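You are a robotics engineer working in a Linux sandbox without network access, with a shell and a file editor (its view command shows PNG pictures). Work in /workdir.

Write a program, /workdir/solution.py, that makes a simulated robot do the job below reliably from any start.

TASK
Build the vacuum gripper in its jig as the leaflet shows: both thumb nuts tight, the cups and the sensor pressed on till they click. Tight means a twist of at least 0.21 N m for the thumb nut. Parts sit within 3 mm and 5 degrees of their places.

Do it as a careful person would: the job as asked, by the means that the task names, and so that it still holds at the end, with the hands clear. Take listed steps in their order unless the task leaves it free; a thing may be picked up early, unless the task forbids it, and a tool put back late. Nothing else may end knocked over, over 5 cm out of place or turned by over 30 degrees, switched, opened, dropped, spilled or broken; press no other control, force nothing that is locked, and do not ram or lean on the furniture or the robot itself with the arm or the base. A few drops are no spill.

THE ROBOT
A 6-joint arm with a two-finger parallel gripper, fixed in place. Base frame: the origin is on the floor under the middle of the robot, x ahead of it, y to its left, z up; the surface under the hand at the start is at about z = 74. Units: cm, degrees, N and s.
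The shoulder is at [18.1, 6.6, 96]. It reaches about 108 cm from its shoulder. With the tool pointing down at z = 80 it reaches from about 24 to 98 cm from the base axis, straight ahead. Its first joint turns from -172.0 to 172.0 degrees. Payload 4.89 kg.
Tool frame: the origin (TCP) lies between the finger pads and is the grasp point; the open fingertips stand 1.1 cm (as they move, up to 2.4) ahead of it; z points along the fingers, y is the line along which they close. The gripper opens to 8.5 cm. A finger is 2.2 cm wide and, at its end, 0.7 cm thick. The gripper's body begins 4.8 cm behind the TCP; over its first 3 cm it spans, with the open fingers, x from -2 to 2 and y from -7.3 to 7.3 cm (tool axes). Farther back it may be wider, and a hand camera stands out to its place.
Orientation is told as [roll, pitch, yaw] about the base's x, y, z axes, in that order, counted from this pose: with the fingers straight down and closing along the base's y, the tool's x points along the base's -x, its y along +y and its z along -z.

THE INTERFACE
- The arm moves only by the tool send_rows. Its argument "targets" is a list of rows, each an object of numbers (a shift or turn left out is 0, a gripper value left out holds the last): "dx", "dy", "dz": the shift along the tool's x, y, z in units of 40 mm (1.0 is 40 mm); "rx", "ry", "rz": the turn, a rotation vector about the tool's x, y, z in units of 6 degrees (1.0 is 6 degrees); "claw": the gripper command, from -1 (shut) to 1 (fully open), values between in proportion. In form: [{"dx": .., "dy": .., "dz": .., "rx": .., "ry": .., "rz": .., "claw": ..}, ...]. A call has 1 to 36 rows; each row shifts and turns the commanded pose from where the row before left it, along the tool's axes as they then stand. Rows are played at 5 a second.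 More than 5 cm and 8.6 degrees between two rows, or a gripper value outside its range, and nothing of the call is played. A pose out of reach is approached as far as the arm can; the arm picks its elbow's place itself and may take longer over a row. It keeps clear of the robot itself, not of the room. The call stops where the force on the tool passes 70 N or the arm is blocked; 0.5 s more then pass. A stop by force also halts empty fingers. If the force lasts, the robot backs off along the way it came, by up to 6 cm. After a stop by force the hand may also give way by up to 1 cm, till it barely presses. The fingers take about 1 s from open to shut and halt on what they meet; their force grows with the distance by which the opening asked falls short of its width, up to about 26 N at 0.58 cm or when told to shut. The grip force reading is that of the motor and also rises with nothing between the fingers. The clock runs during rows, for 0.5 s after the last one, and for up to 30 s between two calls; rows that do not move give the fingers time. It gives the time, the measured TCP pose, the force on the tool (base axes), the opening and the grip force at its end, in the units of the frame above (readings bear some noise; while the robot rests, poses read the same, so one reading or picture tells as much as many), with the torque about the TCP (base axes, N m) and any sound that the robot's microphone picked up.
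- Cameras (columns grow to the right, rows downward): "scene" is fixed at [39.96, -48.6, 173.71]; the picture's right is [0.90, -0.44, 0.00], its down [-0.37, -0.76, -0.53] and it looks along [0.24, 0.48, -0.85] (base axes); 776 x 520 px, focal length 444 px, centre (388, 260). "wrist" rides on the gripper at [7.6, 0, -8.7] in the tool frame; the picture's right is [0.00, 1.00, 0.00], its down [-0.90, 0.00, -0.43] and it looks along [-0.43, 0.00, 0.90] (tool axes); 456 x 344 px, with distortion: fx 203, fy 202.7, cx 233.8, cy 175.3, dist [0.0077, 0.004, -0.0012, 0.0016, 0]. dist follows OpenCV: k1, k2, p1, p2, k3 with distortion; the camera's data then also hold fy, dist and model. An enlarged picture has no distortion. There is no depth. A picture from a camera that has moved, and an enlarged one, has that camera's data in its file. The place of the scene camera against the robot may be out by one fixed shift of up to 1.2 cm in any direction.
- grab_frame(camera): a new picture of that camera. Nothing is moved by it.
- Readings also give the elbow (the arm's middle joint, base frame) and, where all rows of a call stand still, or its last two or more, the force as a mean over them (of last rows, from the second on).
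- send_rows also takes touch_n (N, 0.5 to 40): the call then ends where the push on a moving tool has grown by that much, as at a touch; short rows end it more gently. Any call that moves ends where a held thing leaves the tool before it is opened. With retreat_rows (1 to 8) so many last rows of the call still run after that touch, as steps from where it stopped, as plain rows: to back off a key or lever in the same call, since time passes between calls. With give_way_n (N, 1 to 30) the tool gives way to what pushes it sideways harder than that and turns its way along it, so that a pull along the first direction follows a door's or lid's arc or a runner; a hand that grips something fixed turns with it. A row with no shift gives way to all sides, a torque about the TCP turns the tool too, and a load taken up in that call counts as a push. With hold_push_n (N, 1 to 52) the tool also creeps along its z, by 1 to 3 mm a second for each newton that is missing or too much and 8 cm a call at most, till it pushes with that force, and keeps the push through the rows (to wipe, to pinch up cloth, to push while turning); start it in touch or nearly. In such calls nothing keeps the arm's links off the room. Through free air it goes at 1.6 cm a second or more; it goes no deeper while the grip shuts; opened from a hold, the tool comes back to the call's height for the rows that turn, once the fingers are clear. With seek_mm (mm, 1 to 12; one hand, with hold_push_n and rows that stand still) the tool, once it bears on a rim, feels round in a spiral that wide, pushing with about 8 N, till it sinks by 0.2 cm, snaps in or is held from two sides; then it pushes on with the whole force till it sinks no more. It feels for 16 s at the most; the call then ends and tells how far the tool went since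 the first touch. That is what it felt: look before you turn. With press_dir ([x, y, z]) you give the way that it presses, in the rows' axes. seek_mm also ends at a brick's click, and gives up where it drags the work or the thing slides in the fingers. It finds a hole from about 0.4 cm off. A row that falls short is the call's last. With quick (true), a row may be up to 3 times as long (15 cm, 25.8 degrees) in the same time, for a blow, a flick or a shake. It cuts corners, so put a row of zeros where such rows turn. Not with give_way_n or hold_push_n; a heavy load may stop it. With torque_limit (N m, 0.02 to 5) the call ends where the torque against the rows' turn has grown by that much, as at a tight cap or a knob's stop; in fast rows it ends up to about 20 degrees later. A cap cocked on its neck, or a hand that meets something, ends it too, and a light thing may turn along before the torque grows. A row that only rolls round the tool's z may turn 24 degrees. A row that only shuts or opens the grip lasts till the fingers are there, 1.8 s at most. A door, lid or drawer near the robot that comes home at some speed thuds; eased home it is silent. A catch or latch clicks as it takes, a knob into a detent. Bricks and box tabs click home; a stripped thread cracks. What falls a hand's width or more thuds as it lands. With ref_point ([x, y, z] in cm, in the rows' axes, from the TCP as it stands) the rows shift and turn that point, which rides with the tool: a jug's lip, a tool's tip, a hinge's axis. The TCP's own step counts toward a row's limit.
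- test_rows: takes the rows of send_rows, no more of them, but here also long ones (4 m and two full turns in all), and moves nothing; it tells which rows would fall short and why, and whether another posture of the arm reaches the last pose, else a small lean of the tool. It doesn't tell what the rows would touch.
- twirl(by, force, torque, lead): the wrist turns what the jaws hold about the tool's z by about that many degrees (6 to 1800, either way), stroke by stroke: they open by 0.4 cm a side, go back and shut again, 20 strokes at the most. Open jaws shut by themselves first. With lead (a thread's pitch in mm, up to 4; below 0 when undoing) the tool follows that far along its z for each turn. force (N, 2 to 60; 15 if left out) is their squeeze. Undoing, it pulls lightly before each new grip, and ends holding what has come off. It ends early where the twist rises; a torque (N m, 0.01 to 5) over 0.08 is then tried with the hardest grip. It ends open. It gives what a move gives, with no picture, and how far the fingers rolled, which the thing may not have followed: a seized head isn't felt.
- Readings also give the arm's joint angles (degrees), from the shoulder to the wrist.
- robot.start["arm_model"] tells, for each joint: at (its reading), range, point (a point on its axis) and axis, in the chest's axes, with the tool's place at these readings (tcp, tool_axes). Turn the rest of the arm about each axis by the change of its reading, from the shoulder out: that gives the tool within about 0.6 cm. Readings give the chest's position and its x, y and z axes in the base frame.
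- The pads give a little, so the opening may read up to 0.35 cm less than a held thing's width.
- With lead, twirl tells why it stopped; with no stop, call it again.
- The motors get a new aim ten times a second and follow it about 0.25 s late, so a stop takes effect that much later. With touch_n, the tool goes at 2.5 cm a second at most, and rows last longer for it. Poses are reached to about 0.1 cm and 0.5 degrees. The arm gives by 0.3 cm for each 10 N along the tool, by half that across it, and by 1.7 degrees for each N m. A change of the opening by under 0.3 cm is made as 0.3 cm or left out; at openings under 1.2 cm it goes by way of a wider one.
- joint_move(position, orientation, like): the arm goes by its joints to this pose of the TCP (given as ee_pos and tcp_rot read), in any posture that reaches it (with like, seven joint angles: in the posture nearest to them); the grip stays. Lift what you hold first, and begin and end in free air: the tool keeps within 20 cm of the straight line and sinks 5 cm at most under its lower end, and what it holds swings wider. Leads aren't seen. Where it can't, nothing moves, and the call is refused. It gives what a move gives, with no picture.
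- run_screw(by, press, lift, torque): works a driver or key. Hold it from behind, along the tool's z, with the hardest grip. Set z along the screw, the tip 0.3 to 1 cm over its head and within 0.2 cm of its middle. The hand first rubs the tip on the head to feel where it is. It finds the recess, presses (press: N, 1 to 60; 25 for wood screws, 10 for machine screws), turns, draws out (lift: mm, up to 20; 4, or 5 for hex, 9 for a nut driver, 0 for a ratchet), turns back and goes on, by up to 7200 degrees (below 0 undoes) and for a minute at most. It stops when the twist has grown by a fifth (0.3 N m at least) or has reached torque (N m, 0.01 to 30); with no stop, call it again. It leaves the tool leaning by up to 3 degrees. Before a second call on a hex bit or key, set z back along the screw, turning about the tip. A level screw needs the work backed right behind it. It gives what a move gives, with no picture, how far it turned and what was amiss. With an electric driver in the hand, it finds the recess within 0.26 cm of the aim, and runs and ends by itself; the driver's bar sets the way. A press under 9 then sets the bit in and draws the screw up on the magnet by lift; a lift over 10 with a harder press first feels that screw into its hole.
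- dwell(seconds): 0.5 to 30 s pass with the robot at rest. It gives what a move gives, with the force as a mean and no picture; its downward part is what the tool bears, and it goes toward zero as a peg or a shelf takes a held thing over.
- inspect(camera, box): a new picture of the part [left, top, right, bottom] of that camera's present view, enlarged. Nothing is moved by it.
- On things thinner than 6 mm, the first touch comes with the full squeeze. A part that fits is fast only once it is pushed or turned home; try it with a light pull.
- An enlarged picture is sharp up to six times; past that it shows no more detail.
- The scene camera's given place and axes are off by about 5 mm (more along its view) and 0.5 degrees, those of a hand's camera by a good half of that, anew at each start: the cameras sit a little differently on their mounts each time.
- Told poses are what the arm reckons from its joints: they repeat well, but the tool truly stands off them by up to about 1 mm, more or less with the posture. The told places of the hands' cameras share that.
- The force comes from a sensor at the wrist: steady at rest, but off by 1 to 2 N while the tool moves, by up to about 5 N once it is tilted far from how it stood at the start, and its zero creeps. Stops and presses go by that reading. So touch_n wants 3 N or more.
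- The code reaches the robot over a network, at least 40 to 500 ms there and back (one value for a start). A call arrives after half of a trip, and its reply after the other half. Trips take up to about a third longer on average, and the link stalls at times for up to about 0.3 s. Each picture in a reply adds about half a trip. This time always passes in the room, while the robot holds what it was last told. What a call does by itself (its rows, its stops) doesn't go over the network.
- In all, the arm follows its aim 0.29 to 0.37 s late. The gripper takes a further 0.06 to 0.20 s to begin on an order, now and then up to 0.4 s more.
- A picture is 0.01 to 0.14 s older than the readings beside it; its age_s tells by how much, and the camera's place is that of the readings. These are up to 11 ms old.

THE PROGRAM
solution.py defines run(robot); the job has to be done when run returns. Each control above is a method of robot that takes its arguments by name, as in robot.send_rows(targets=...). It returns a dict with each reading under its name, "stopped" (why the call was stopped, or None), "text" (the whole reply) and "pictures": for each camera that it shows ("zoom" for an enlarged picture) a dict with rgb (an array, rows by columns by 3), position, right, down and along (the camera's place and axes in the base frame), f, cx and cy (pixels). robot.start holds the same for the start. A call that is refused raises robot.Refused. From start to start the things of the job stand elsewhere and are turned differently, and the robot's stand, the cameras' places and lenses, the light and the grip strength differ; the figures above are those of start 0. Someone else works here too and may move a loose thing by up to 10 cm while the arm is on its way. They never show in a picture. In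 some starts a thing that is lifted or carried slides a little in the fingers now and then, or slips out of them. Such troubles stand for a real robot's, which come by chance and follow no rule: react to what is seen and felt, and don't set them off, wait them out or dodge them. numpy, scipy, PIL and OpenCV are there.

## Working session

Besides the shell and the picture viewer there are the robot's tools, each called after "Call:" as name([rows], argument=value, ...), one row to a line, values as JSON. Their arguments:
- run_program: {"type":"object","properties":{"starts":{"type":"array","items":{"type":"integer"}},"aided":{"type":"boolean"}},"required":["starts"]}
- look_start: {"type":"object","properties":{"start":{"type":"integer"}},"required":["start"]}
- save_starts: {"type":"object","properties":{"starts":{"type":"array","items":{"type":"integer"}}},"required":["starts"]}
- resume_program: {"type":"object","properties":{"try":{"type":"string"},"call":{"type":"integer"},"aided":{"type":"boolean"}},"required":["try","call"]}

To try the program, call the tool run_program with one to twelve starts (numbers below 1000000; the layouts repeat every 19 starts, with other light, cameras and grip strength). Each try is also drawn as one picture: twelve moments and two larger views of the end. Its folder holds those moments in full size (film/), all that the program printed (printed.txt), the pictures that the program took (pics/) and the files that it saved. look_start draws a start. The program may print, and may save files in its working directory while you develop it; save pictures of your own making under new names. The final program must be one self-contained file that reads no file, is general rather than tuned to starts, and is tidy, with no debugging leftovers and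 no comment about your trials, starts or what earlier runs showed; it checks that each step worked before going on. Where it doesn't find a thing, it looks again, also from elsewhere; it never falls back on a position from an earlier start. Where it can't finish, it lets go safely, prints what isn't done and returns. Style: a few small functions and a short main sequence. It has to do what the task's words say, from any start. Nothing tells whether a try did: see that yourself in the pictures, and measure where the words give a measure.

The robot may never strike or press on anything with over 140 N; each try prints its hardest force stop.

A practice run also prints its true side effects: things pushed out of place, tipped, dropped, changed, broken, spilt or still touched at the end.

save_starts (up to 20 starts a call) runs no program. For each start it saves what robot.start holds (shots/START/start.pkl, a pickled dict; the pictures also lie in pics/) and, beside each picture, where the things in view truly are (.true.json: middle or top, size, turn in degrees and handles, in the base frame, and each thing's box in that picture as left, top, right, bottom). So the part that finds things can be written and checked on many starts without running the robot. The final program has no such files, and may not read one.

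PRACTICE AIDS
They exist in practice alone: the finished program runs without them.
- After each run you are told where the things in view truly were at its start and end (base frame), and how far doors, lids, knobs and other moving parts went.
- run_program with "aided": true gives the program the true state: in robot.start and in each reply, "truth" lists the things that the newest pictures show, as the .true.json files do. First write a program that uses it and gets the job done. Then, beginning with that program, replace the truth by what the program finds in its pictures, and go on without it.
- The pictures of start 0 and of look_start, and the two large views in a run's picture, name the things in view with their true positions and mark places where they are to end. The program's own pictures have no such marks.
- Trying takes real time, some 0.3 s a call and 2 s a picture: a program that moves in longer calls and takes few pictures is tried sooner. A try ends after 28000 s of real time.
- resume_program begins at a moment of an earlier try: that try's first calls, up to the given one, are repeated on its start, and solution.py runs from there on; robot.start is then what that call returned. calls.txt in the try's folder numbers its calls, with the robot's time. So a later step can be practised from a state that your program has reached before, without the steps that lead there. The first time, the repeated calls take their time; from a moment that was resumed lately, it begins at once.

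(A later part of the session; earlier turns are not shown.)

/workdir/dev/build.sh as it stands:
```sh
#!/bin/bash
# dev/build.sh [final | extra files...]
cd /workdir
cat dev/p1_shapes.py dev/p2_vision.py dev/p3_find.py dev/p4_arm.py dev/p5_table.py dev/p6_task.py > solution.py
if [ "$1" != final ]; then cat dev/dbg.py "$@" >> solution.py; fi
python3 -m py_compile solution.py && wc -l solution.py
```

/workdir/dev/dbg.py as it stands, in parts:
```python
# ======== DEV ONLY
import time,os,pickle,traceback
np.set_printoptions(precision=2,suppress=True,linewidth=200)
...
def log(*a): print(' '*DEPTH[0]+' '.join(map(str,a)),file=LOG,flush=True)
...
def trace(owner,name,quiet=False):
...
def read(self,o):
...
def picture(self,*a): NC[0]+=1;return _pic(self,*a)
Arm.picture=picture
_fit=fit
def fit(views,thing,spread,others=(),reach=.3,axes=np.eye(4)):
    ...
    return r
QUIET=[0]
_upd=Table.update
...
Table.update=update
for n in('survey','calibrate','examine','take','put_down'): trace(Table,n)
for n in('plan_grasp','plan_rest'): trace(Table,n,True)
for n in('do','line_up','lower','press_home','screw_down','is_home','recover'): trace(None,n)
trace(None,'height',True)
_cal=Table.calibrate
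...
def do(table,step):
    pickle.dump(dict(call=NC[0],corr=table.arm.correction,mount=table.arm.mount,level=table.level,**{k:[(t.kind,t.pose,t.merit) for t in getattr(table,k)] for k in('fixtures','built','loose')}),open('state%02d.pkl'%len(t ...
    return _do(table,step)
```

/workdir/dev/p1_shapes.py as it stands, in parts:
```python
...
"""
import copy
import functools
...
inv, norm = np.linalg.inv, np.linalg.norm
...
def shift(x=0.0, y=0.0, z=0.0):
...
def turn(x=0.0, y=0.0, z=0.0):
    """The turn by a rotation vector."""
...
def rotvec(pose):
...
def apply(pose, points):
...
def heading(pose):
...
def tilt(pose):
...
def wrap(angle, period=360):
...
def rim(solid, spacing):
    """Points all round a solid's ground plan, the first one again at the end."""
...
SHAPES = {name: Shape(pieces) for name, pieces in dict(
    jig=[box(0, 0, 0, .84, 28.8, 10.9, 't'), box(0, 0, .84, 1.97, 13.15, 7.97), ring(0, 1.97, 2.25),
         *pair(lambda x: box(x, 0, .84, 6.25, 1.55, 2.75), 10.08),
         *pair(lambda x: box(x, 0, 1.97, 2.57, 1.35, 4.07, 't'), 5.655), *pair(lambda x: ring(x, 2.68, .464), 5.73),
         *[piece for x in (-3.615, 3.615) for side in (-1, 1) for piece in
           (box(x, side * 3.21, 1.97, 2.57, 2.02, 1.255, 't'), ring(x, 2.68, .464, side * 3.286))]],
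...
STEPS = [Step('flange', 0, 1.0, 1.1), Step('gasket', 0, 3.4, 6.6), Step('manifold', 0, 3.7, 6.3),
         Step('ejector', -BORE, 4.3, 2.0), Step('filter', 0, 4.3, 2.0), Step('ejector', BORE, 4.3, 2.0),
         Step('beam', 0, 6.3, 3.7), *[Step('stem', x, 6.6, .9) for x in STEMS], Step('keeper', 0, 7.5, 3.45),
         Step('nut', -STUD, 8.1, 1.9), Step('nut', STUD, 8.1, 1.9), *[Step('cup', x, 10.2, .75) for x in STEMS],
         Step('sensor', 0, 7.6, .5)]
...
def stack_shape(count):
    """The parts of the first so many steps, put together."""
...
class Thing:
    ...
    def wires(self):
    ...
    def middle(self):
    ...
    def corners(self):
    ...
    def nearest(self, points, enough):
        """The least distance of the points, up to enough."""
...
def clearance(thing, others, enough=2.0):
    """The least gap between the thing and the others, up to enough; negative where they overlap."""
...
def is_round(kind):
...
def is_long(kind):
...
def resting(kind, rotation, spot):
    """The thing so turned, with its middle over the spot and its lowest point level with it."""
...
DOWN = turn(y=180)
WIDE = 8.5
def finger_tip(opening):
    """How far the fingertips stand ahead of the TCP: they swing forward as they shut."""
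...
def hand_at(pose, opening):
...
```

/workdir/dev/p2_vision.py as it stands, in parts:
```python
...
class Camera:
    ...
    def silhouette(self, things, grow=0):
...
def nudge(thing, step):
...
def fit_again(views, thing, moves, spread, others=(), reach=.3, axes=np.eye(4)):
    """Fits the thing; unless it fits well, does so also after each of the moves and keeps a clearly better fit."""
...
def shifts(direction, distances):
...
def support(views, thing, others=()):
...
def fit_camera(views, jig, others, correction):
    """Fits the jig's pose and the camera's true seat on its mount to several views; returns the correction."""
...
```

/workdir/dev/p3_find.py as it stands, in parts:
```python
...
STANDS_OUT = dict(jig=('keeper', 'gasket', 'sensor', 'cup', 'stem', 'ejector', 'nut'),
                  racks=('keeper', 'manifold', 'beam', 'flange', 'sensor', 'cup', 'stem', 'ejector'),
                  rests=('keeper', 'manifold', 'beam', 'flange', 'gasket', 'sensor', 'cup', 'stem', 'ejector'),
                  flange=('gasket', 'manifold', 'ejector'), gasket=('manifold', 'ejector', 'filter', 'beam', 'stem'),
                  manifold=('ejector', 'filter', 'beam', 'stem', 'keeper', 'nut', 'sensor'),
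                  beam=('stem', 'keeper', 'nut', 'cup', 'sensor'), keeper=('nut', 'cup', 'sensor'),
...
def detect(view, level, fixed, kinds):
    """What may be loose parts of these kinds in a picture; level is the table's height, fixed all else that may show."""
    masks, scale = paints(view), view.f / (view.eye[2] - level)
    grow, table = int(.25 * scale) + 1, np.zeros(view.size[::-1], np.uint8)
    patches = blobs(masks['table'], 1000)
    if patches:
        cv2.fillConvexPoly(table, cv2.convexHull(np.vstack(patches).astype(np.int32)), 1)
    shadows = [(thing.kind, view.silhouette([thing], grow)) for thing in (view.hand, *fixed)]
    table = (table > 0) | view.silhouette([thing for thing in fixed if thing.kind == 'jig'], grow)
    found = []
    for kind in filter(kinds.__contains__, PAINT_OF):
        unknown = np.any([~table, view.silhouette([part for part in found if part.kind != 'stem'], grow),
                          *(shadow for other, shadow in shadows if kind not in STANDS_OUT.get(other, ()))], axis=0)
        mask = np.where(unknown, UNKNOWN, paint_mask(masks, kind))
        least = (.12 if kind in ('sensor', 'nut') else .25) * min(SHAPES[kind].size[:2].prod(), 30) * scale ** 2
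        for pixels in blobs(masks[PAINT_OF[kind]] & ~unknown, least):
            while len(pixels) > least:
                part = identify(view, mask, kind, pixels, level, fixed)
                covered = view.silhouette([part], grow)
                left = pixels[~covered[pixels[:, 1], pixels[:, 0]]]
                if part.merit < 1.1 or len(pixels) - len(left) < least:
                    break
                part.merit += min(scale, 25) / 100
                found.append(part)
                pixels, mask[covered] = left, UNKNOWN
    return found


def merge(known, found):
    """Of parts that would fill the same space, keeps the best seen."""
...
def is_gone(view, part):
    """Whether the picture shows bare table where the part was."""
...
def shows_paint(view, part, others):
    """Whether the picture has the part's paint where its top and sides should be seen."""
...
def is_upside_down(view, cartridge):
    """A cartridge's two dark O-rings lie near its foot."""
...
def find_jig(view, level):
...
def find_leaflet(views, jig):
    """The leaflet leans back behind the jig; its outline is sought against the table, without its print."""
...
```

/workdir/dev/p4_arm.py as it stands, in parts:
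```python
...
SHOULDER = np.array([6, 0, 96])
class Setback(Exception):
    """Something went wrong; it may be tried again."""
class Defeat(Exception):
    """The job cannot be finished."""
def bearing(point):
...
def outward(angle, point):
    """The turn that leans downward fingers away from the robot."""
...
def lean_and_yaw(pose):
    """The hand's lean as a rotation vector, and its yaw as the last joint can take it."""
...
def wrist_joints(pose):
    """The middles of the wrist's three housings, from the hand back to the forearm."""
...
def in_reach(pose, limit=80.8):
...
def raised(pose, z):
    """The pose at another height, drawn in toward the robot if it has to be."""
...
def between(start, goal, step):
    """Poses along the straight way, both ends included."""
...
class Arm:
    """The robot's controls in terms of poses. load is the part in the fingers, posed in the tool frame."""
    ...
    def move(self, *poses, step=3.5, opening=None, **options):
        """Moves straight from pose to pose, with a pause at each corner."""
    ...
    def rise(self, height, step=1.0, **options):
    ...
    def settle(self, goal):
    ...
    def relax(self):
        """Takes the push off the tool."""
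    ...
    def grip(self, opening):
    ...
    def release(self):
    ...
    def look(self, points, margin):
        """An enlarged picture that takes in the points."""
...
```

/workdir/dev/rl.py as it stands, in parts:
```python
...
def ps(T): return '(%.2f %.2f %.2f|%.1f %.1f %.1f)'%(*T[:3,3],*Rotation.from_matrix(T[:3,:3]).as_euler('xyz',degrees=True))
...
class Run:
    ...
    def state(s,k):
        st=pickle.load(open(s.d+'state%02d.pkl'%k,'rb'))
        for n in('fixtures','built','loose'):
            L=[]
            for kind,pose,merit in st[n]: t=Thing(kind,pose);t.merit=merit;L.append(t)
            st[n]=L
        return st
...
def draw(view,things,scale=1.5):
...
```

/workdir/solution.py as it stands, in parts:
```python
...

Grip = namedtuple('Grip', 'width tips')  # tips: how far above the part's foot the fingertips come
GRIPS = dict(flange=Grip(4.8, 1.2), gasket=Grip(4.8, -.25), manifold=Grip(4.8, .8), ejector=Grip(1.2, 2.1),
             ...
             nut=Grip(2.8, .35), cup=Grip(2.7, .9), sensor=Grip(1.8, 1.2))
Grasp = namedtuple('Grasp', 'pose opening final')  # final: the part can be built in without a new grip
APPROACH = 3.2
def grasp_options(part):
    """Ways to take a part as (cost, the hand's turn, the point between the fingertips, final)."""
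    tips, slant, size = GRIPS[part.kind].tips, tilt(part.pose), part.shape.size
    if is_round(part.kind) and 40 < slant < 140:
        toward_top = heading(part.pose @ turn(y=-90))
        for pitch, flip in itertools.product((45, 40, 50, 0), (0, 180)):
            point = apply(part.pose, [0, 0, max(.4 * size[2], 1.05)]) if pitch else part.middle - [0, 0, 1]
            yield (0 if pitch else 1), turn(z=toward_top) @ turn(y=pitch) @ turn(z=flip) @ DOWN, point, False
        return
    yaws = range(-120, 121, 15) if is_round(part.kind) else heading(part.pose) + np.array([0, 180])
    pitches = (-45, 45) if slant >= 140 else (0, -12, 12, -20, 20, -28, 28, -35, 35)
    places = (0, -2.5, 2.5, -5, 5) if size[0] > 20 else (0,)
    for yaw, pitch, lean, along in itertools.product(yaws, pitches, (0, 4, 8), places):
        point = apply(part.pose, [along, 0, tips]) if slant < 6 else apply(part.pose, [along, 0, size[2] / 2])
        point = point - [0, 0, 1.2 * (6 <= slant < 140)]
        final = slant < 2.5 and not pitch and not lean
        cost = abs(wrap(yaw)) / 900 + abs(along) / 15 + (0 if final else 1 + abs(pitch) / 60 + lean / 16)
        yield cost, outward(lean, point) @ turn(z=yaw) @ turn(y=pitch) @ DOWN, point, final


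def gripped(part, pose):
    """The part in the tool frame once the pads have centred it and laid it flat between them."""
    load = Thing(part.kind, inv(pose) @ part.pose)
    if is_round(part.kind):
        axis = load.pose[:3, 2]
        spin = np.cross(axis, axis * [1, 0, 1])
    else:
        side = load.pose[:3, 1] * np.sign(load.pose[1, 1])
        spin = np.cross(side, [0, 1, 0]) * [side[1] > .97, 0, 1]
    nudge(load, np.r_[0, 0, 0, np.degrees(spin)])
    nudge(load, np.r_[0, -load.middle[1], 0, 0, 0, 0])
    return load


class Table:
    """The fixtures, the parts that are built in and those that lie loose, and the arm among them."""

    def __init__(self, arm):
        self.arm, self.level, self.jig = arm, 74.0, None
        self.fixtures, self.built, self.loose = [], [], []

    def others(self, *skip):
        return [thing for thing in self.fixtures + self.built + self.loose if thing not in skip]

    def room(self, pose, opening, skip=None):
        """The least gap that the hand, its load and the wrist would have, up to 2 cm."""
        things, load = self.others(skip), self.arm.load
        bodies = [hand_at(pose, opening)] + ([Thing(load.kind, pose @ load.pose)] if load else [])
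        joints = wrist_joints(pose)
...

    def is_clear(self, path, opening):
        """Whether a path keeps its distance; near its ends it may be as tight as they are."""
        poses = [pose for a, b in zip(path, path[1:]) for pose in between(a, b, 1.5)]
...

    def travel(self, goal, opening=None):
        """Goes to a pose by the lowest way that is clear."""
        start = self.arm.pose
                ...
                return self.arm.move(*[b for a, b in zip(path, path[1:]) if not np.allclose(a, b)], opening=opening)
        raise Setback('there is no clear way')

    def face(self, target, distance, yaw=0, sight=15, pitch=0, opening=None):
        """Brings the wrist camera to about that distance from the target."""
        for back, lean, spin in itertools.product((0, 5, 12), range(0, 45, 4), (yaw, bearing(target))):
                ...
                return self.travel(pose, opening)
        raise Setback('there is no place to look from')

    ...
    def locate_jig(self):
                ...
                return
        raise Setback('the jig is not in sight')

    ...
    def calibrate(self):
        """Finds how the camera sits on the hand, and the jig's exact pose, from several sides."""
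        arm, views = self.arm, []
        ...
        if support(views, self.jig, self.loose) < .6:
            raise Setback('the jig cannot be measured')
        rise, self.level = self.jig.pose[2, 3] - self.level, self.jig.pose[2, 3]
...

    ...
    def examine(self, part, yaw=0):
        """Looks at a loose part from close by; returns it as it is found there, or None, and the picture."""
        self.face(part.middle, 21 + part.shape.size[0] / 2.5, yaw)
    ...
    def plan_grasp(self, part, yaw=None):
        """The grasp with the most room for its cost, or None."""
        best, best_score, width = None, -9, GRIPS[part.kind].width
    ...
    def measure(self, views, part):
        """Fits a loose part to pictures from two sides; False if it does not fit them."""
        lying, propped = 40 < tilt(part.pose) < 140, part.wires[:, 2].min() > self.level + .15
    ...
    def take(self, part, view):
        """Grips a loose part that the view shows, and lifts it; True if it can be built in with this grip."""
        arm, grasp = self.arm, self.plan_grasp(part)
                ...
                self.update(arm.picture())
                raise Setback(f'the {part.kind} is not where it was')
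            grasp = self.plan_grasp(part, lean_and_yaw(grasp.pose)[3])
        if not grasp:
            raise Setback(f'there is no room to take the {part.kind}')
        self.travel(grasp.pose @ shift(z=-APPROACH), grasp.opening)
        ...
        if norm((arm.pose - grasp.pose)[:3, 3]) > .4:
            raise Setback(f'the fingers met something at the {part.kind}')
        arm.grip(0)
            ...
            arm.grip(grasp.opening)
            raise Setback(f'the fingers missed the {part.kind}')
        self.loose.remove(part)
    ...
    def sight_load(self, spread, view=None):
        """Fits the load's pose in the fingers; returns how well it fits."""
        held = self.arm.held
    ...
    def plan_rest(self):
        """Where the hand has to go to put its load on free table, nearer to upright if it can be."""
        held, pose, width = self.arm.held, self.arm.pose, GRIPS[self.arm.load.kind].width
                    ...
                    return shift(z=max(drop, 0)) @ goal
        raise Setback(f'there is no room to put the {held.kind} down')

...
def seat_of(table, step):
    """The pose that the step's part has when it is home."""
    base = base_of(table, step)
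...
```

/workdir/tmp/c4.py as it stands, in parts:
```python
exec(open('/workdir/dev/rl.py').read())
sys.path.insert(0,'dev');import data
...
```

```bash
cd /workdir && python3 - <<'EOF'
def sub(f,a,b,n=1):
    s=open(f).read();assert s.count(a)>=1,(f,a);open(f,'w').write(s.replace(a,b) if n==0 else s.replace(a,b,n))
f='/workdir/dev/p3_find.py'
sub(f,"""        unknown = np.any([~table, view.silhouette([part for part in found if part.kind != 'stem'], grow),
                          *(shadow for other, shadow in shadows if kind not in STANDS_OUT.get(other, ()))], axis=0)
""","""        unknown = ~table
        for other, core, shadow in shadows:
            unknown = unknown & ~core if kind in STANDS_OUT.get(other, ()) else unknown | shadow
        unknown |= view.silhouette([part for part in found if part.kind != 'stem'], grow)
""")
sub(f,"""    shadows = [(thing.kind, view.silhouette([thing], grow)) for thing in (view.hand, *fixed)]
    table = (table > 0) | view.silhouette([thing for thing in fixed if thing.kind == 'jig'], grow)
    found = []
""","""    shadows = [(thing.kind, view.silhouette([thing]), view.silhouette([thing], grow)) for thing in (*fixed, view.hand)]
    found = []
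""")
sub(f,"unknown = ~table\n","unknown = table == 0\n")
sub(f,"flange=('gasket', 'manifold', 'ejector'),","flange=('gasket', 'manifold', 'ejector', 'stem', 'cup', 'sensor'),")
EOF
cat > dev/p5_table.py <<'EOF'


# ---------------------------------------------------------------- the table: what is where, and ways through it

Grip = namedtuple('Grip', 'width tips')  # tips: how far above the part's foot the fingertips come
GRIPS = dict(flange=Grip(4.8, 1.2), gasket=Grip(4.8, -.5), manifold=Grip(4.8, .8), ejector=Grip(1.2, 2.05),
             filter=Grip(1.2, 2.05), beam=Grip(3.6, .15), stem=Grip(1.2, 1.5), keeper=Grip(2.8, -.3),
             nut=Grip(2.8, .3), cup=Grip(2.7, .9), sensor=Grip(1.8, 1.2))
Grasp = namedtuple('Grasp', 'pose opening final')  # final: the part can be built in without a new grip
APPROACH = 3.2


def grasp_options(part):
    """Ways to take a part as (cost, the hand's turn, the point between the fingertips, final)."""
    tips, slant, size = GRIPS[part.kind].tips, tilt(part.pose), part.shape.size
    if is_round(part.kind) and 40 < slant < 140:
        toward_top = heading(part.pose @ turn(y=-90))
        for pitch, flip in itertools.product((45, 40, 50, 0, 20, -20, -45), (0, 180)):
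            point = apply(part.pose, [0, 0, max(.4 * size[2], 1.05)]) if pitch > 30 else part.middle
            rotation = turn(z=toward_top) @ turn(y=pitch) @ turn(z=flip) @ DOWN
            yield (0 if pitch > 30 else 1), rotation, point + rotation[:3, 2] * .6, False
        return
    yaws = range(-120, 121, 15) if is_round(part.kind) else heading(part.pose) + np.array([0, 180])
    pitches = (-45, 45, 0) if slant >= 140 else (0, -12, 12, -20, 20, -28, 28, -35, 35)
    places = (0, -2.5, 2.5, -5, 5) if is_long(part.kind) else (0,)
    for yaw, pitch, lean, along in itertools.product(yaws, pitches, (0, 4, 8), places):
        rotation, point = turn(z=yaw) @ turn(y=pitch) @ DOWN, apply(part.pose, [along, 0, tips])
        if slant > 6:
            point = apply(part.pose, [along, 0, size[2] / 2]) + rotation[:3, 2] * (1.2 if slant < 140 else .5)
        final = slant < 2.5 and not pitch and not lean
        strain = abs(abs(pitch) - 45 * (slant >= 140)) / 60 + lean / 16
        cost = abs(wrap(yaw)) / 900 + abs(along) / 15 + (0 if final else 1 + strain)
        yield cost, outward(lean, point) @ rotation, point, final


def gripped(part, pose):
    """The part in the tool frame once the pads have centred it and laid it flat between them."""
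    load = Thing(part.kind, inv(pose) @ part.pose)
    if is_round(part.kind):
        axis = load.pose[:3, 2]
        spin = np.cross(axis, axis * [1, 0, 1])
    else:
        side = load.pose[:3, 1] * np.sign(load.pose[1, 1])
        spin = np.cross(side, [0, 1, 0]) * [side[1] > .97, 0, 1]
    nudge(load, np.r_[0, 0, 0, np.degrees(spin)])
    nudge(load, np.r_[0, -load.middle[1], 0, 0, 0, 0])
    return load


class Table:
    """The fixtures, the parts that are built in and those that lie loose, and the arm among them."""

    def __init__(self, arm):
        self.arm, self.level, self.jig = arm, 74.0, None
        self.fixtures, self.loose = [], []
        self.done, self.stack = 0, np.eye(4)  # how many steps are done, and the pose of what they have built

    def seat(self, step):
        """The pose that the step's part has when it is home."""
        return self.stack @ shift(step.x, 0, step.z)

    @property
    def fixed(self):
        return self.fixtures + [Thing(step.kind, self.seat(step)) for step in STEPS[:self.done]]

    def others(self, skip=None):
        return self.fixed + [part for part in self.loose if part is not skip]

    def room(self, pose, opening, skip=None):
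        """The least gap that the hand, its load and the wrist would have, up to 2 cm."""
        things, load = self.others(skip), self.arm.load
        bodies = [hand_at(pose, opening)] + ([Thing(load.kind, pose @ load.pose)] if load else [])
        joints = wrist_joints(pose)
        return min(*(clearance(body, things) for body in bodies), joints[:, 2].min() - self.level - 7,
                   *(thing.nearest(joints, 8.5) - 6.5 for thing in things))

    def is_clear(self, path, opening):
        """Whether a path keeps its distance; near its ends it may be as tight as they are."""
        poses = [pose for a, b in zip(path, path[1:]) for pose in between(a, b, 1.5)]
        gone = np.r_[0, np.cumsum([norm((a - b)[:3, 3]) for a, b in zip(poses, poses[1:])])]
        first, last = self.room(path[0], opening), self.room(path[-1], opening)
        needed = np.minimum(first - .15 + (gone - 4).clip(0) / 3, last - .15 + (gone[-1] - gone - 4).clip(0) / 3)
        return all(self.room(pose, opening) > min(gap, 1.8) for pose, gap in zip(poses[::-1], needed[::-1]))

    def travel(self, goal, opening=None, lowest=9):
        """Goes to a pose by the lowest way that is clear."""
        start = self.arm.pose
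        heights = np.arange(max(start[2, 3], goal[2, 3], self.level + lowest), self.level + 42, 2)
        paths = [[start, raised(start, z), raised(goal, z), goal] for z in heights]
        if min(start[2, 3], goal[2, 3]) > self.level + 9 or norm((start - goal)[:2, 3]) < 5:
            paths.insert(0, [start, goal])
        for path in paths:
            if self.is_clear(path, opening or self.arm.opening):
                return self.arm.move(*[b for a, b in zip(path, path[1:]) if not np.allclose(a, b)], opening=opening)
        raise Setback('there is no clear way')

    def carry(self, goal):
        """Brings the load low over the table to the jig's side, and from there up and across to the goal."""
        arm = self.arm
        x, y, _ = apply(inv(self.stack), arm.held.middle)
        end = inv(self.stack) @ goal @ arm.load.pose
        stops = [end[0, 3]] if abs(y) > 8 else [np.sign(x) * 19, end[0, 3]] * (abs(x) > 16)
        for stop in stops:
            for z in range(2, int(end[2, 3]), 2):
                pose = self.stack @ shift(*(np.array([stop, np.copysign(11, y), z]) - end[:3, 3])) @ end @ inv(arm.load.pose)
                if in_reach(pose) and self.room(pose, arm.opening) > 1.8:
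                    self.travel(pose, lowest=0)
                    break
        self.travel(goal, lowest=0)

    def face(self, target, distance, yaw=0, sight=15, pitch=0, opening=None):
        """Brings the wrist camera to about that distance from the target."""
        for back, lean, spin in itertools.product((0, 5, 12, 20), range(0, 45, 4), (yaw, bearing(target))):
            rotation = outward(lean, target) @ turn(z=spin) @ DOWN @ turn(y=pitch)
            eye = target - (distance + back) * (rotation @ turn(y=-sight))[:3, 2]
            pose = shift(*(eye - apply(rotation, self.arm.mount[:3, 3]))) @ rotation
            if in_reach(pose, 80) and self.room(pose, opening or self.arm.opening) > 1.9:
                return self.travel(pose, opening)
        raise Setback('there is no place to look from')

    # ---- looking

    def locate_jig(self):
        self.arm.move(raised(self.arm.pose, self.level + 36), opening=WIDE)
        for x, y in ((72, 0), (66, -25), (66, 25), (85, 0), (55, 0)):
            self.face(np.array([x, y, self.level]), 48, sight=10)
            view = self.arm.picture()
            self.jig = find_jig(view, self.level)
            if self.jig:
                self.fixtures = [self.jig, Thing('racks', self.jig.pose), Thing('rests', self.jig.pose)]
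                self.fixtures.append(find_leaflet([view], self.jig))
                return
        raise Defeat('the jig is not in sight')

    def survey(self, aside=0, distance=38):
        """Looks over the whole table; returns the pictures."""
        views = []
        for ahead, way in ((-16, 1), (13, -1)):
            for left in (-39, -13, 14, 41)[::way]:
                self.face(self.jig.pose[:3, 3] + [ahead + aside / 2, left + aside, 0], distance, sight=8, opening=WIDE)
                views.append(self.arm.picture(.18, 0, .84, .66))
        if not self.done:
            self.fixtures[-1] = find_leaflet(views[4:], self.jig)
        for view in views:
            self.update(view)

    def calibrate(self):
        """Finds how the camera sits on the hand, and the jig's exact pose, from several sides."""
        arm, views = self.arm, []
        nest = apply(self.jig.pose, [[x, y, 2] for x in (-8, 8) for y in (-5, 5)])
        for yaw, distance, pitch in ((-90, 22, 0), (-60, 30, 15), (0, 24, -20), (90, 24, 20), (90, 32, 0), (90, 21, -10)):
            self.face(nest.mean(0), distance, yaw, 20, pitch)
            views.append(arm.look(nest, 2))
        arm.correction = fit_camera(views, self.jig, self.loose, arm.correction)
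        if support(views, self.jig, self.loose) < .6:
            raise Defeat('the jig cannot be measured')
        rise, self.level, self.stack = self.jig.pose[2, 3] - self.level, self.jig.pose[2, 3], self.jig.pose
        for thing in self.loose:
            thing.pose = shift(z=rise) @ thing.pose
        for thing in self.fixtures[1:3]:
            thing.pose = self.jig.pose

    def update(self, view):
        still = [part for part in self.loose if not is_gone(view, part)]
        self.loose = merge(still, detect(view, self.level, self.fixed, {step.kind for step in STEPS[self.done:]}))

    def scan(self, spot, distance=30, yaw=0, pitch=0):
        """Looks at a place and what is round it."""
        self.face(spot, distance, yaw, 10, pitch, WIDE)
        self.update(self.arm.picture(.15, 0, .87, .72))

    def scan_jig(self):
        """Looks on the jig and under what stands in it, from the front and from the back."""
        for pitch, x in itertools.product((30, -25), (-8, 8)):
            self.scan(apply(self.jig.pose, [x, 0, 2]), 26, 0, pitch)

    def examine(self, part, yaw=0):
        """Looks at a loose part from close by; returns it as it is found there, or None, and the picture."""
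        self.face(part.middle, 21 + part.shape.size[0] / 2.5, yaw)
        view = self.arm.look(part.corners, 4)
        self.loose.remove(part)
        self.update(view)
        for other in self.loose:
            if other.kind == part.kind and norm(other.middle - part.middle) < 2 + part.shape.size[0] / 8:
                return other, view
        self.scan(part.middle, 30, yaw - np.copysign(60, yaw))
        return None, view

    def sight_stack(self, view, count, spread, *hiding):
        """Fits the pose of the first so many parts, which have some play in the jig."""
        if count:
            stack = Thing('stack', self.stack, stack_shape(count))
            fit([view], stack, [spread, spread, .001, .001, .001, 5 * spread], [self.jig, *hiding], .25)
            self.stack = stack.pose

    # ---- taking and putting down

    def plan_grasp(self, part, yaw=None):
        """The grasp with the most room for its cost, or None."""
        best, best_score, width = None, -9, GRIPS[part.kind].width
        floor = self.level + .1
        for cost, rotation, point, final in sorted(grasp_options(part), key=lambda option: option[0]):
            if 1.2 - cost < best_score:
                break
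            pose = shift(*point) @ rotation @ shift(z=-finger_tip(width))
            pose = shift(z=max(0, floor - hand_at(pose, width).wires[:, 2].min())) @ pose
            if not in_reach(pose) or not in_reach(shift(z=2) @ pose):
                continue
            for play, penalty in ((1.3, 0), (.7, .35)):
                way = [pose @ shift(z=-back) for back in (0, APPROACH / 2, APPROACH)]
                gap = min(self.room(at, width + play, part) for at in way)
                score = min(gap, 1.2) - cost - penalty
                score -= 0 if yaw is None else min(abs(lean_and_yaw(pose)[3] - yaw) / 60, .2)
                if gap > .12 and score > best_score and clearance(hand_at(pose, width + play), [part]) > .1:
                    best, best_score = Grasp(pose, width + play, final), score
        return best

    def measure(self, views, part):
        """Fits a loose part to pictures from two sides; False if it does not fit them."""
        others, sight = self.others(part), views[0].eye - part.middle
        lying, propped = 40 < tilt(part.pose) < 140, part.wires[:, 2].min() > self.level + .15
        slant = 8 if lying or is_long(part.kind) else 3 * propped + .01
        spread = [.5, .5, .6 if propped or slant > 1 else .02, slant, slant, 3]
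        lengthwise = shifts(part.pose[:3, 0], np.linspace(-2.1, 2.1, 8)) * is_long(part.kind)
        share = fit_again(views, part, lengthwise, spread, others, .5)
        if share < .65 and not is_gone(views[1], part):
            pitches = np.outer((0, -8, 8, -16, 16) if is_long(part.kind) else (0,), np.r_[0, 0, 0, part.pose[:3, 1]])
            lifts = shifts(sight / sight[2], np.arange(self.level - part.wires[:, 2].min(), 4, 1.2))
            fit_again(views, part, [lift + pitch for lift in lifts for pitch in pitches], [.5, .5, .6, 8, 8, 5], others, .5)
            fit_again(views, part, lengthwise, spread, others, .3)
        if part.kind in ('ejector', 'filter') and is_upside_down(views[1], part):
            part.pose = part.pose @ shift(z=part.shape.size[2]) @ turn(x=180)
        return support(views[1:], part, others) > .4 and not is_gone(views[1], part)

    def take(self, part, view):
        """Grips a loose part that the view shows, and lifts it; True if it can be built in with this grip."""
        arm, grasp = self.arm, self.plan_grasp(part)
        if grasp:
            self.travel(grasp.pose @ shift(z=-APPROACH), grasp.opening)
            if not self.measure([view, arm.look(part.corners, 1)], part):
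                self.loose.remove(part)
                raise Setback(f'the {part.kind} is not where it was')
            grasp = self.plan_grasp(part, lean_and_yaw(grasp.pose)[3])
        if not grasp:
            raise Setback(f'there is no room to take the {part.kind}')
        self.travel(grasp.pose @ shift(z=-APPROACH), grasp.opening)
        arm.move(grasp.pose, step=1, touch_n=6)
        if norm((arm.pose - grasp.pose)[:3, 3]) > .4:
            raise Setback(f'the fingers met something at the {part.kind}')
        arm.grip(0)
        self.loose.remove(part)
        if abs(arm.opening - GRIPS[part.kind].width) > .5:
            arm.grip(grasp.opening)
            raise Setback(f'the fingers missed the {part.kind}')
        arm.load = gripped(part, arm.pose)
        rolls = [[0, 0, 0, roll, 0, 0] for roll in (-30, -15, 15, 30)] * (tilt(part.pose) > 6 and is_long(part.kind))
        self.sight_load(arm.look(arm.held.corners, .5), rolls, [.08, .04, .03, .3, .3, .3] * np.array(1 if grasp.final else 4))
        arm.rise(2)
        return grasp.final

    def sight_load(self, view, moves, spread):
        """Fits the load's pose in the fingers; returns how well it fits."""
        held = self.arm.held
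        share = fit_again([view], held, moves, spread, self.fixed, .2, self.arm.pose)
        self.arm.load.pose = inv(self.arm.pose) @ held.pose
        return share

    def follow_slide(self, view):
        """Finds the load again if it has slid along the fingers; returns how well it fits."""
        return self.sight_load(view, shifts([0, 0, 1], (.25, .5, .75, 1)), [.05, .03, .12, .2, .6, .2])

    def plan_rest(self):
        """Where the hand has to go to put its load on free table, nearer to upright if it can be."""
        held, pose, width = self.arm.held, self.arm.pose, GRIPS[self.arm.load.kind].width
        axis = np.cross(held.pose[:3, 2], [0, 0, 1])
        upright = turn(*axis / max(norm(axis), 1e-9) * tilt(held.pose))
        over = [turn(*pose[:3, 1] * angle) for angle in (-90, 90)] if tilt(held.pose) > 140 else []
        spots = [self.jig.pose[:3, 3] + [x, y, 0] for x in (-13, -18, -23) for y in range(-40, 41, 4)]
        spots.sort(key=lambda spot: norm(spot - held.middle) + 3 * max(0, norm((spot - SHOULDER)[:2]) - 72))
        for space, righting, spot in itertools.product((2.0, .8), (upright, *over, np.eye(4)), spots):
            rotation = shift(*-(righting @ held.pose)[:3, 3]) @ righting @ held.pose
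            for spin in (0, 45, -45, 90, -90, 135, -135, 180):
                part = resting(held.kind, turn(z=spin) @ rotation, spot)
                goal = part.pose @ inv(self.arm.load.pose)
                drop = self.level + .05 - hand_at(goal, width).wires[:, 2].min()
                if drop > (.15 if is_round(held.kind) and righting is upright else .7) or tilt(goal @ DOWN) > 53:
                    break
                if (part.corners[:, 0].min() > self.jig.pose[0, 3] - 28 and in_reach(goal, 78)
                        and clearance(part, self.others(), 4) > 1.7 * space and self.room(goal, width + 1.2) > space - .1):
                    return shift(z=max(drop, 0)) @ goal
        raise Setback(f'there is no room to put the {held.kind} down')

    def put_down(self):
        """Leaves the load on free table and draws the hand back."""
        arm, goal = self.arm, self.plan_rest()
        self.travel(shift(z=2) @ goal)
        arm.move(shift(z=-.15) @ goal, step=.3, touch_n=4)
        part = arm.held
        arm.relax()
        arm.release()
        self.loose.append(part)
        part.merit = 1.7
        arm.move(arm.pose @ shift(z=-APPROACH), step=1.5)
EOF
cat > dev/p6_task.py <<'EOF'


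# ---------------------------------------------------------------- the job

PRESS, TWIST, PITCH = 26, .3, 1.25


def wanted(table, kind):
    """The best seen loose parts of the kind, and whether they are as many as are still needed."""
    needed = sum(step.kind == kind for step in STEPS[table.done:])
    parts = sorted((part for part in table.loose if part.kind == kind), key=lambda part: -part.merit)[:needed]
    return parts, len(parts) == needed


def check_doubtful(table):
    for part in sorted(table.loose, key=lambda part: part.merit)[:6]:
        if part in table.loose and (part.merit < 1.6 or part not in wanted(table, part.kind)[0]):
            table.examine(part)


def find(table, kind):
    """A loose part of the kind and a close picture of it; searches first while any such part is missing."""
    searches = [lambda: check_doubtful(table), lambda: table.survey(7, 34), table.scan_jig,
                lambda: table.survey(-7, 42), lambda: table.survey(0, 28)]
    for _ in range(15):
        parts, complete = wanted(table, kind)
        if searches and not complete:
            searches.pop(0)()
        elif parts:
            plans = [(part, table.plan_grasp(part)) for part in parts]
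            part, grasp = max(plans, key=lambda plan: (bool(plan[1]), plan[0].middle[2] > table.level + 3))
            part, view = table.examine(part, lean_and_yaw(grasp.pose)[3] if grasp else 0)
            if part:
                return part, view
    raise Defeat(f'no {kind} is to be found')


def make_room(table, part):
    """Moves aside a loose neighbour that keeps the fingers from a part."""
    for other in sorted(table.loose, key=lambda other: clearance(part, [other], 8)):
        if other is not part and clearance(part, [other], 8) < 5 and table.plan_grasp(other):
            other, view = table.examine(other)
            if other:
                table.take(other, view)
                table.put_down()
            return
    raise Setback(f'there is no room to take the {part.kind}')


def fetch(table, kind):
    """Ends with a part of the kind in a grip that it can be built in with."""
    for _ in range(6):
        part, view = find(table, kind)
        if not table.plan_grasp(part):
            make_room(table, part)
        elif table.take(part, view):
            return
        else:
            table.put_down()
    raise Setback(f'the {kind} cannot be got into a good grip')


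def line_up(table, step):
    """Holds the load just over its place, after a look at both."""
    arm, load = table.arm, table.arm.load
    over = table.seat(step) @ shift(z=step.entry + 2)
    if is_round(load.kind):
        load.pose = load.pose @ turn(z=-heading(DOWN @ load.pose))
    flips = [load.pose @ turn(z=angle) for angle in (0, 180)]
    load.pose = min(flips, key=lambda pose: abs(lean_and_yaw(over @ inv(pose))[3] - lean_and_yaw(arm.pose)[3] - 10))
    table.carry(over @ inv(load.pose))
    view = arm.look(np.vstack([arm.held.corners, arm.held.corners - [0, 0, 2.5]]), .5)
    if table.follow_slide(view) < .35 or tilt(DOWN @ load.pose) > 8:
        raise Setback(f'the {load.kind} has slid in the fingers')
    table.sight_stack(view, table.done, .06, arm.held)
    arm.settle(table.seat(step) @ shift(z=step.entry + .35) @ inv(load.pose))


def height(table, step):
    """How far the load is above its seat."""
    return (inv(table.seat(step)) @ table.arm.held.pose)[2, 3]


def lower(table, step):
    """Lowers the load as far as the fingers can go with it, feeling for the hole where it meets a rim."""
    arm = table.arm
    overhang = finger_tip(arm.opening) - arm.load.pose[2, 3]
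    end = .8 if step.kind == 'nut' else max(0, overhang + .3) * (overhang > -.05)
    for _ in range(3):
        arm.rise(end - .15 - height(table, step), step=.3, touch_n=7)
        stuck = height(table, step)
        if stuck < end + .22:
            return
        arm.play([{}] * 4, hold_push_n=10, seek_mm=3)
        arm.relax()
        if height(table, step) < end + .22:
            return
        if height(table, step) > stuck - .15:
            break
    raise Setback(f'the {step.kind} does not go in')


def push_till_click(arm, **options):
    arm.sounds.clear()
    arm.play([{}] * 8, hold_push_n=PRESS, **options)
    return any('snap' in sound or 'click' in sound for sound in arm.sounds)


def press_home(table, step):
    """Presses the load on till it clicks; if it slides in the fingers first, presses on its top instead."""
    arm = table.arm
    arm.rise(.2 - height(table, step), step=.3, touch_n=5)
    on_rim = height(table, step) > step.entry - .12
    load, arm.load = arm.load, None
    if on_rim and push_till_click(arm, seek_mm=2) or push_till_click(arm):
        return
    arm.relax()
    arm.load = load
    table.sight_load(arm.look(arm.held.corners, 1), shifts([0, 0, -1], (.25, .5, .75, 1)), [.05, .03, .12, .2, .6, .2])
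    if height(table, step) > step.entry + .15:
        raise Setback(f'the {step.kind} does not go on')
    top = arm.held.corners[:, 2].max()
    arm.release()
    arm.rise(top + finger_tip(0) + .6 - arm.pose[2, 3])
    arm.grip(0)
    if not push_till_click(arm):
        raise Setback(f'the {step.kind} did not click')


def screw_down(arm):
    """Turns the nut that sits on its stud till it is tight."""
    foot = arm.held.pose[:3, 3]
    arm.release()
    arm.settle(shift(*foot + [0, 0, GRIPS['nut'].tips + finger_tip(2.8)]) @ turn(z=lean_and_yaw(arm.pose)[3]) @ DOWN)
    for _ in range(6):
        if 'torque asked for' in arm.read(arm.robot.twirl(by=1800, force=20, torque=TWIST, lead=PITCH))['text']:
            return
    raise Setback('the nut does not get tight')


def look_at_seat(table, step, yaw):
    """The step's part as it is seen on or over its seat, or None."""
    table.face(apply(table.seat(step), [0, 0, 1]), 17 + SHAPES[step.kind].size[2], yaw, 26)
    part = Thing(step.kind, table.seat(step))
    view = table.arm.look(part.corners, 3 if is_round(step.kind) else 1)
    table.sight_stack(view, table.done + 1, .15)
    part.pose, heights = table.seat(step), np.arange(.4, step.entry + .4, .4)
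    share = fit_again([view], part, shifts([0, 0, 1], heights), [.04, .04, .3, .5, .5, .3], table.fixed, .25)
    if share > .5 and shows_paint(view, part, table.fixed) > .2:
        return part


def is_home(table, step):
    """Looks, from two sides if need be, whether the step's part is home; if it is stuck higher, notes it as loose."""
    part = None
    for yaw in np.array([90, -90]) * np.copysign(1, lean_and_yaw(table.arm.pose)[3]):
        part = look_at_seat(table, step, yaw) or part
        if part and abs((inv(table.seat(step)) @ part.pose)[2, 3]) < .35 and tilt(part.pose) < 3:
            table.loose = [other for other in table.loose if part.distance(other.middle) > 0]
            return True
    if part:
        part.merit = 2
        table.loose = merge(table.loose, [part])
    return False


def build_in(table, step):
    arm = table.arm
    line_up(table, step)
    if step.kind in ('cup', 'sensor'):
        press_home(table, step)
    else:
        lower(table, step)
    if step.kind == 'nut':
        screw_down(arm)
    else:
        arm.relax()
        arm.release()
    arm.rise(4, step=1.5)
    if not is_home(table, step):
        raise Setback(f'the {step.kind} is not home')


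def recover(table):
    """Gets the hand into free air, empty, and takes a new look at what was under it."""
    arm = table.arm
    spot = np.r_[arm.pose[:2, 3], table.level]
    if not arm.load and .3 < arm.opening < 5:
        arm.release()
    arm.move(raised(arm.pose, max(arm.pose[2, 3] + 1, table.level + 16)), step=1.5)
    if arm.load:
        table.follow_slide(arm.look(arm.held.corners, 1))
        table.put_down()
    else:
        table.scan(spot)


def do(table, step):
    for attempt in range(8):
        try:
            if attempt:
                recover(table)
                if step.kind not in ('nut', 'cup', 'sensor') and is_home(table, step):
                    return
            fetch(table, step.kind)
            return build_in(table, step)
        except Setback as setback:
            print(f'Trying again: {setback}.')
    raise Defeat(f'the {step.kind} could not be built in')


def withdraw(table):
    """Puts down what is still held and takes the hand clear."""
    arm = table.arm
    with contextlib.suppress(Setback):
        if arm.load:
            recover(table)
    with contextlib.suppress(Setback):
        if arm.load:
            arm.rise(table.level - arm.held.corners[:, 2].min(), step=.4, touch_n=4)
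            arm.release()
    with contextlib.suppress(Setback):
        arm.move(raised(arm.pose, table.level + 30))


def run(robot):
    table = Table(Arm(robot))
    try:
        table.locate_jig()
        table.survey()
        table.calibrate()
        for step in STEPS:
            do(table, step)
            table.done += 1
        print('The gripper is built.')
    except (Setback, Defeat, robot.Refused) as trouble:
        print(f'Stopped: {trouble}. Not built in:', ', '.join(step.kind for step in STEPS[table.done:]))
    withdraw(table)
EOF
sed -i 's/^import copy$/import contextlib\nimport copy/' dev/p1_shapes.py
python3 - <<'EOF'
def sub(f,a,b,n=1):
    s=open(f).read();assert s.count(a)>=1,(f,a);open(f,'w').write(s.replace(a,b) if n==0 else s.replace(a,b,n))
f='/workdir/dev/dbg.py'
sub(f,"import time,os,pickle,traceback","import time,os,pickle,traceback,warnings;warnings.simplefilter('ignore')")
s=open(f).read()
a=s.index('_fit=fit');b=s.index('QUIET=[0]')
s=s[:a]+'''def wrapfit(name):
    f=globals()[name]
    def g(views,thing,*a,**k):
        old=thing.pose;r=f(views,thing,*a,**k)
        import sys
        who=sys._getframe(1).f_code.co_name
        if who not in('identify','<lambda>','find_jig','fit_again'):
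            a=a[name=='fit_again':];others=a[1] if len(a)>1 else ();axes=a[3] if len(a)>3 else np.eye(4)
            d=inv(axes)[:3,:3]@(thing.middle-apply(old,thing.shape.middle));q=inv(axes)[:3,:3]@rotvec(thing.pose@inv(old))
            log('fit',who,thing.kind,'%.2f'%r,'d',d,q.round(1),ps(thing.pose),draw(views[-1],[(thing,others)],who+'_'+thing.kind))
        return r
    globals()[name]=g
wrapfit('fit');wrapfit('fit_again')
'''+s[b:]
s=s.replace("for n in('survey','calibrate','examine','take','put_down')","for n in('survey','calibrate','examine','take','put_down','scan_jig')")
s=s.replace("trace(None,'height',True)","trace(None,'height',True);trace(None,'shows_paint',True);trace(None,'is_upside_down',True);trace(None,'make_room')")
s=s.replace("level=table.level,","level=table.level,stack=table.stack,done=table.done,").replace("for k in('fixtures','built','loose')}),open('state%02d.pkl'%len(table.built)","for k in('fixtures','loose')}),open('state%02d.pkl'%table.done")
open(f,'w').write(s)
sub('/workdir/dev/rl.py',"            for kind,pose,merit in st[n]:","            for kind,pose,merit in st.get(n,()):")
EOF
dev/build.sh
cat > tmp/c5.py <<'EOF'
exec(open('/workdir/dev/rl.py').read())
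import time
sys.path.insert(0,'dev');import mont
r=Run('011_start1');st=r.state(12);ims=[]
for d in (148,151,142,139):
    v=r.view(r.D[d]);t=time.time();F=detect(v,r.level,st['fixtures']+st['built'],{'nut','cup','sensor'});print(d,'%.1fs'%(time.time()-t),[(p.kind,ps(p.pose),round(p.merit,2)) for p in F])
# keeper lengthwise
V=[r.view(r.D[115]),r.view(r.D[116])];k=Thing('keeper',shift(83,-19.82,74.96)@turn(z=89.4));st=r.state(11)
class A: load=None
T=Table(A());T.fixtures=st['fixtures'];T.level=r.level;T.jig=T.fixtures[0];T.stack=T.jig.pose;T.done=11
t=time.time();print(T.measure(V,k),ps(k.pose),support(V,k),time.time()-t)
# seat views
for s in (1,3,10):
  r=Run('011_start%d'%s);T.fixtures=r.st['fixtures'];T.level=r.level;T.jig=T.fixtures[0];T.stack=T.jig.pose
  D=[int(re.search(r' d(\d\d\d)',r.lines[i+2] if 'fit' in r.lines[i+2] else r.lines[i+3])[1]) for i,l in enumerate(r.lines) if '> is_home' in l]
  for n,d in enumerate(D):
    v=r.view(r.D[d]);T.done=n;step=STEPS[n];t=time.time();T.sight_stack(v,n+1,.15);t=time.time()-t
    part=Thing(step.kind,T.seat(step));sh=fit_again([v],part,shifts([0,0,1],np.arange(.4,step.entry+.4,.4)),[.04,.04,.3,.5,.5,.3],T.fixed,.25)
    out='%s %s %.1fs share %.2f dz %.2f paint %.2f'%(step.kind[:4],ps(T.stack)[1:].split('|')[0][:-6]+' %.1f'%heading(T.stack),t,sh,(part.pose-T.seat(step))[2,3],shows_paint(v,part,T.fixed))
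    if n+1<len(STEPS):
        T.done=n+1;step=STEPS[n+1];part=Thing(step.kind,T.seat(step));sh=fit_again([v],part,shifts([0,0,1],np.arange(.4,step.entry+.4,.4)),[.04,.04,.3,.5,.5,.3],T.fixed,.25)
        out+='   | absent %s %.2f dz %.2f paint %.2f'%(step.kind[:4],sh,(part.pose-T.seat(step))[2,3],shows_paint(v,part,T.fixed))
    if s!=1 or n>10: print(s,out)
EOF
python3 tmp/c5.py
```

```text
1404 solution.pyTraceback (most recent call last):
  File "/workdir/tmp/c5.py", line 6, in <module>
    v=r.view(r.D[d]);t=time.time();F=detect(v,r.level,st['fixtures']+st['built'],{'nut','cup','sensor'});print(d,'%.1fs'%(time.time()-t),[(p.kind,ps(p.pose),round(p.merit,2)) for p in F])
                                     ~~~~~~^^^^^^^^^^^^^^^^^^^^^^^^^^^^^^^^^^^^^^^^^^^^^^^^^^^^^^^^^^^^^
  File "<string>", line 563, in detect
  File "<string>", line 533, in identify
TypeError: can't multiply sequence by non-int of type 'numpy.bool'
```

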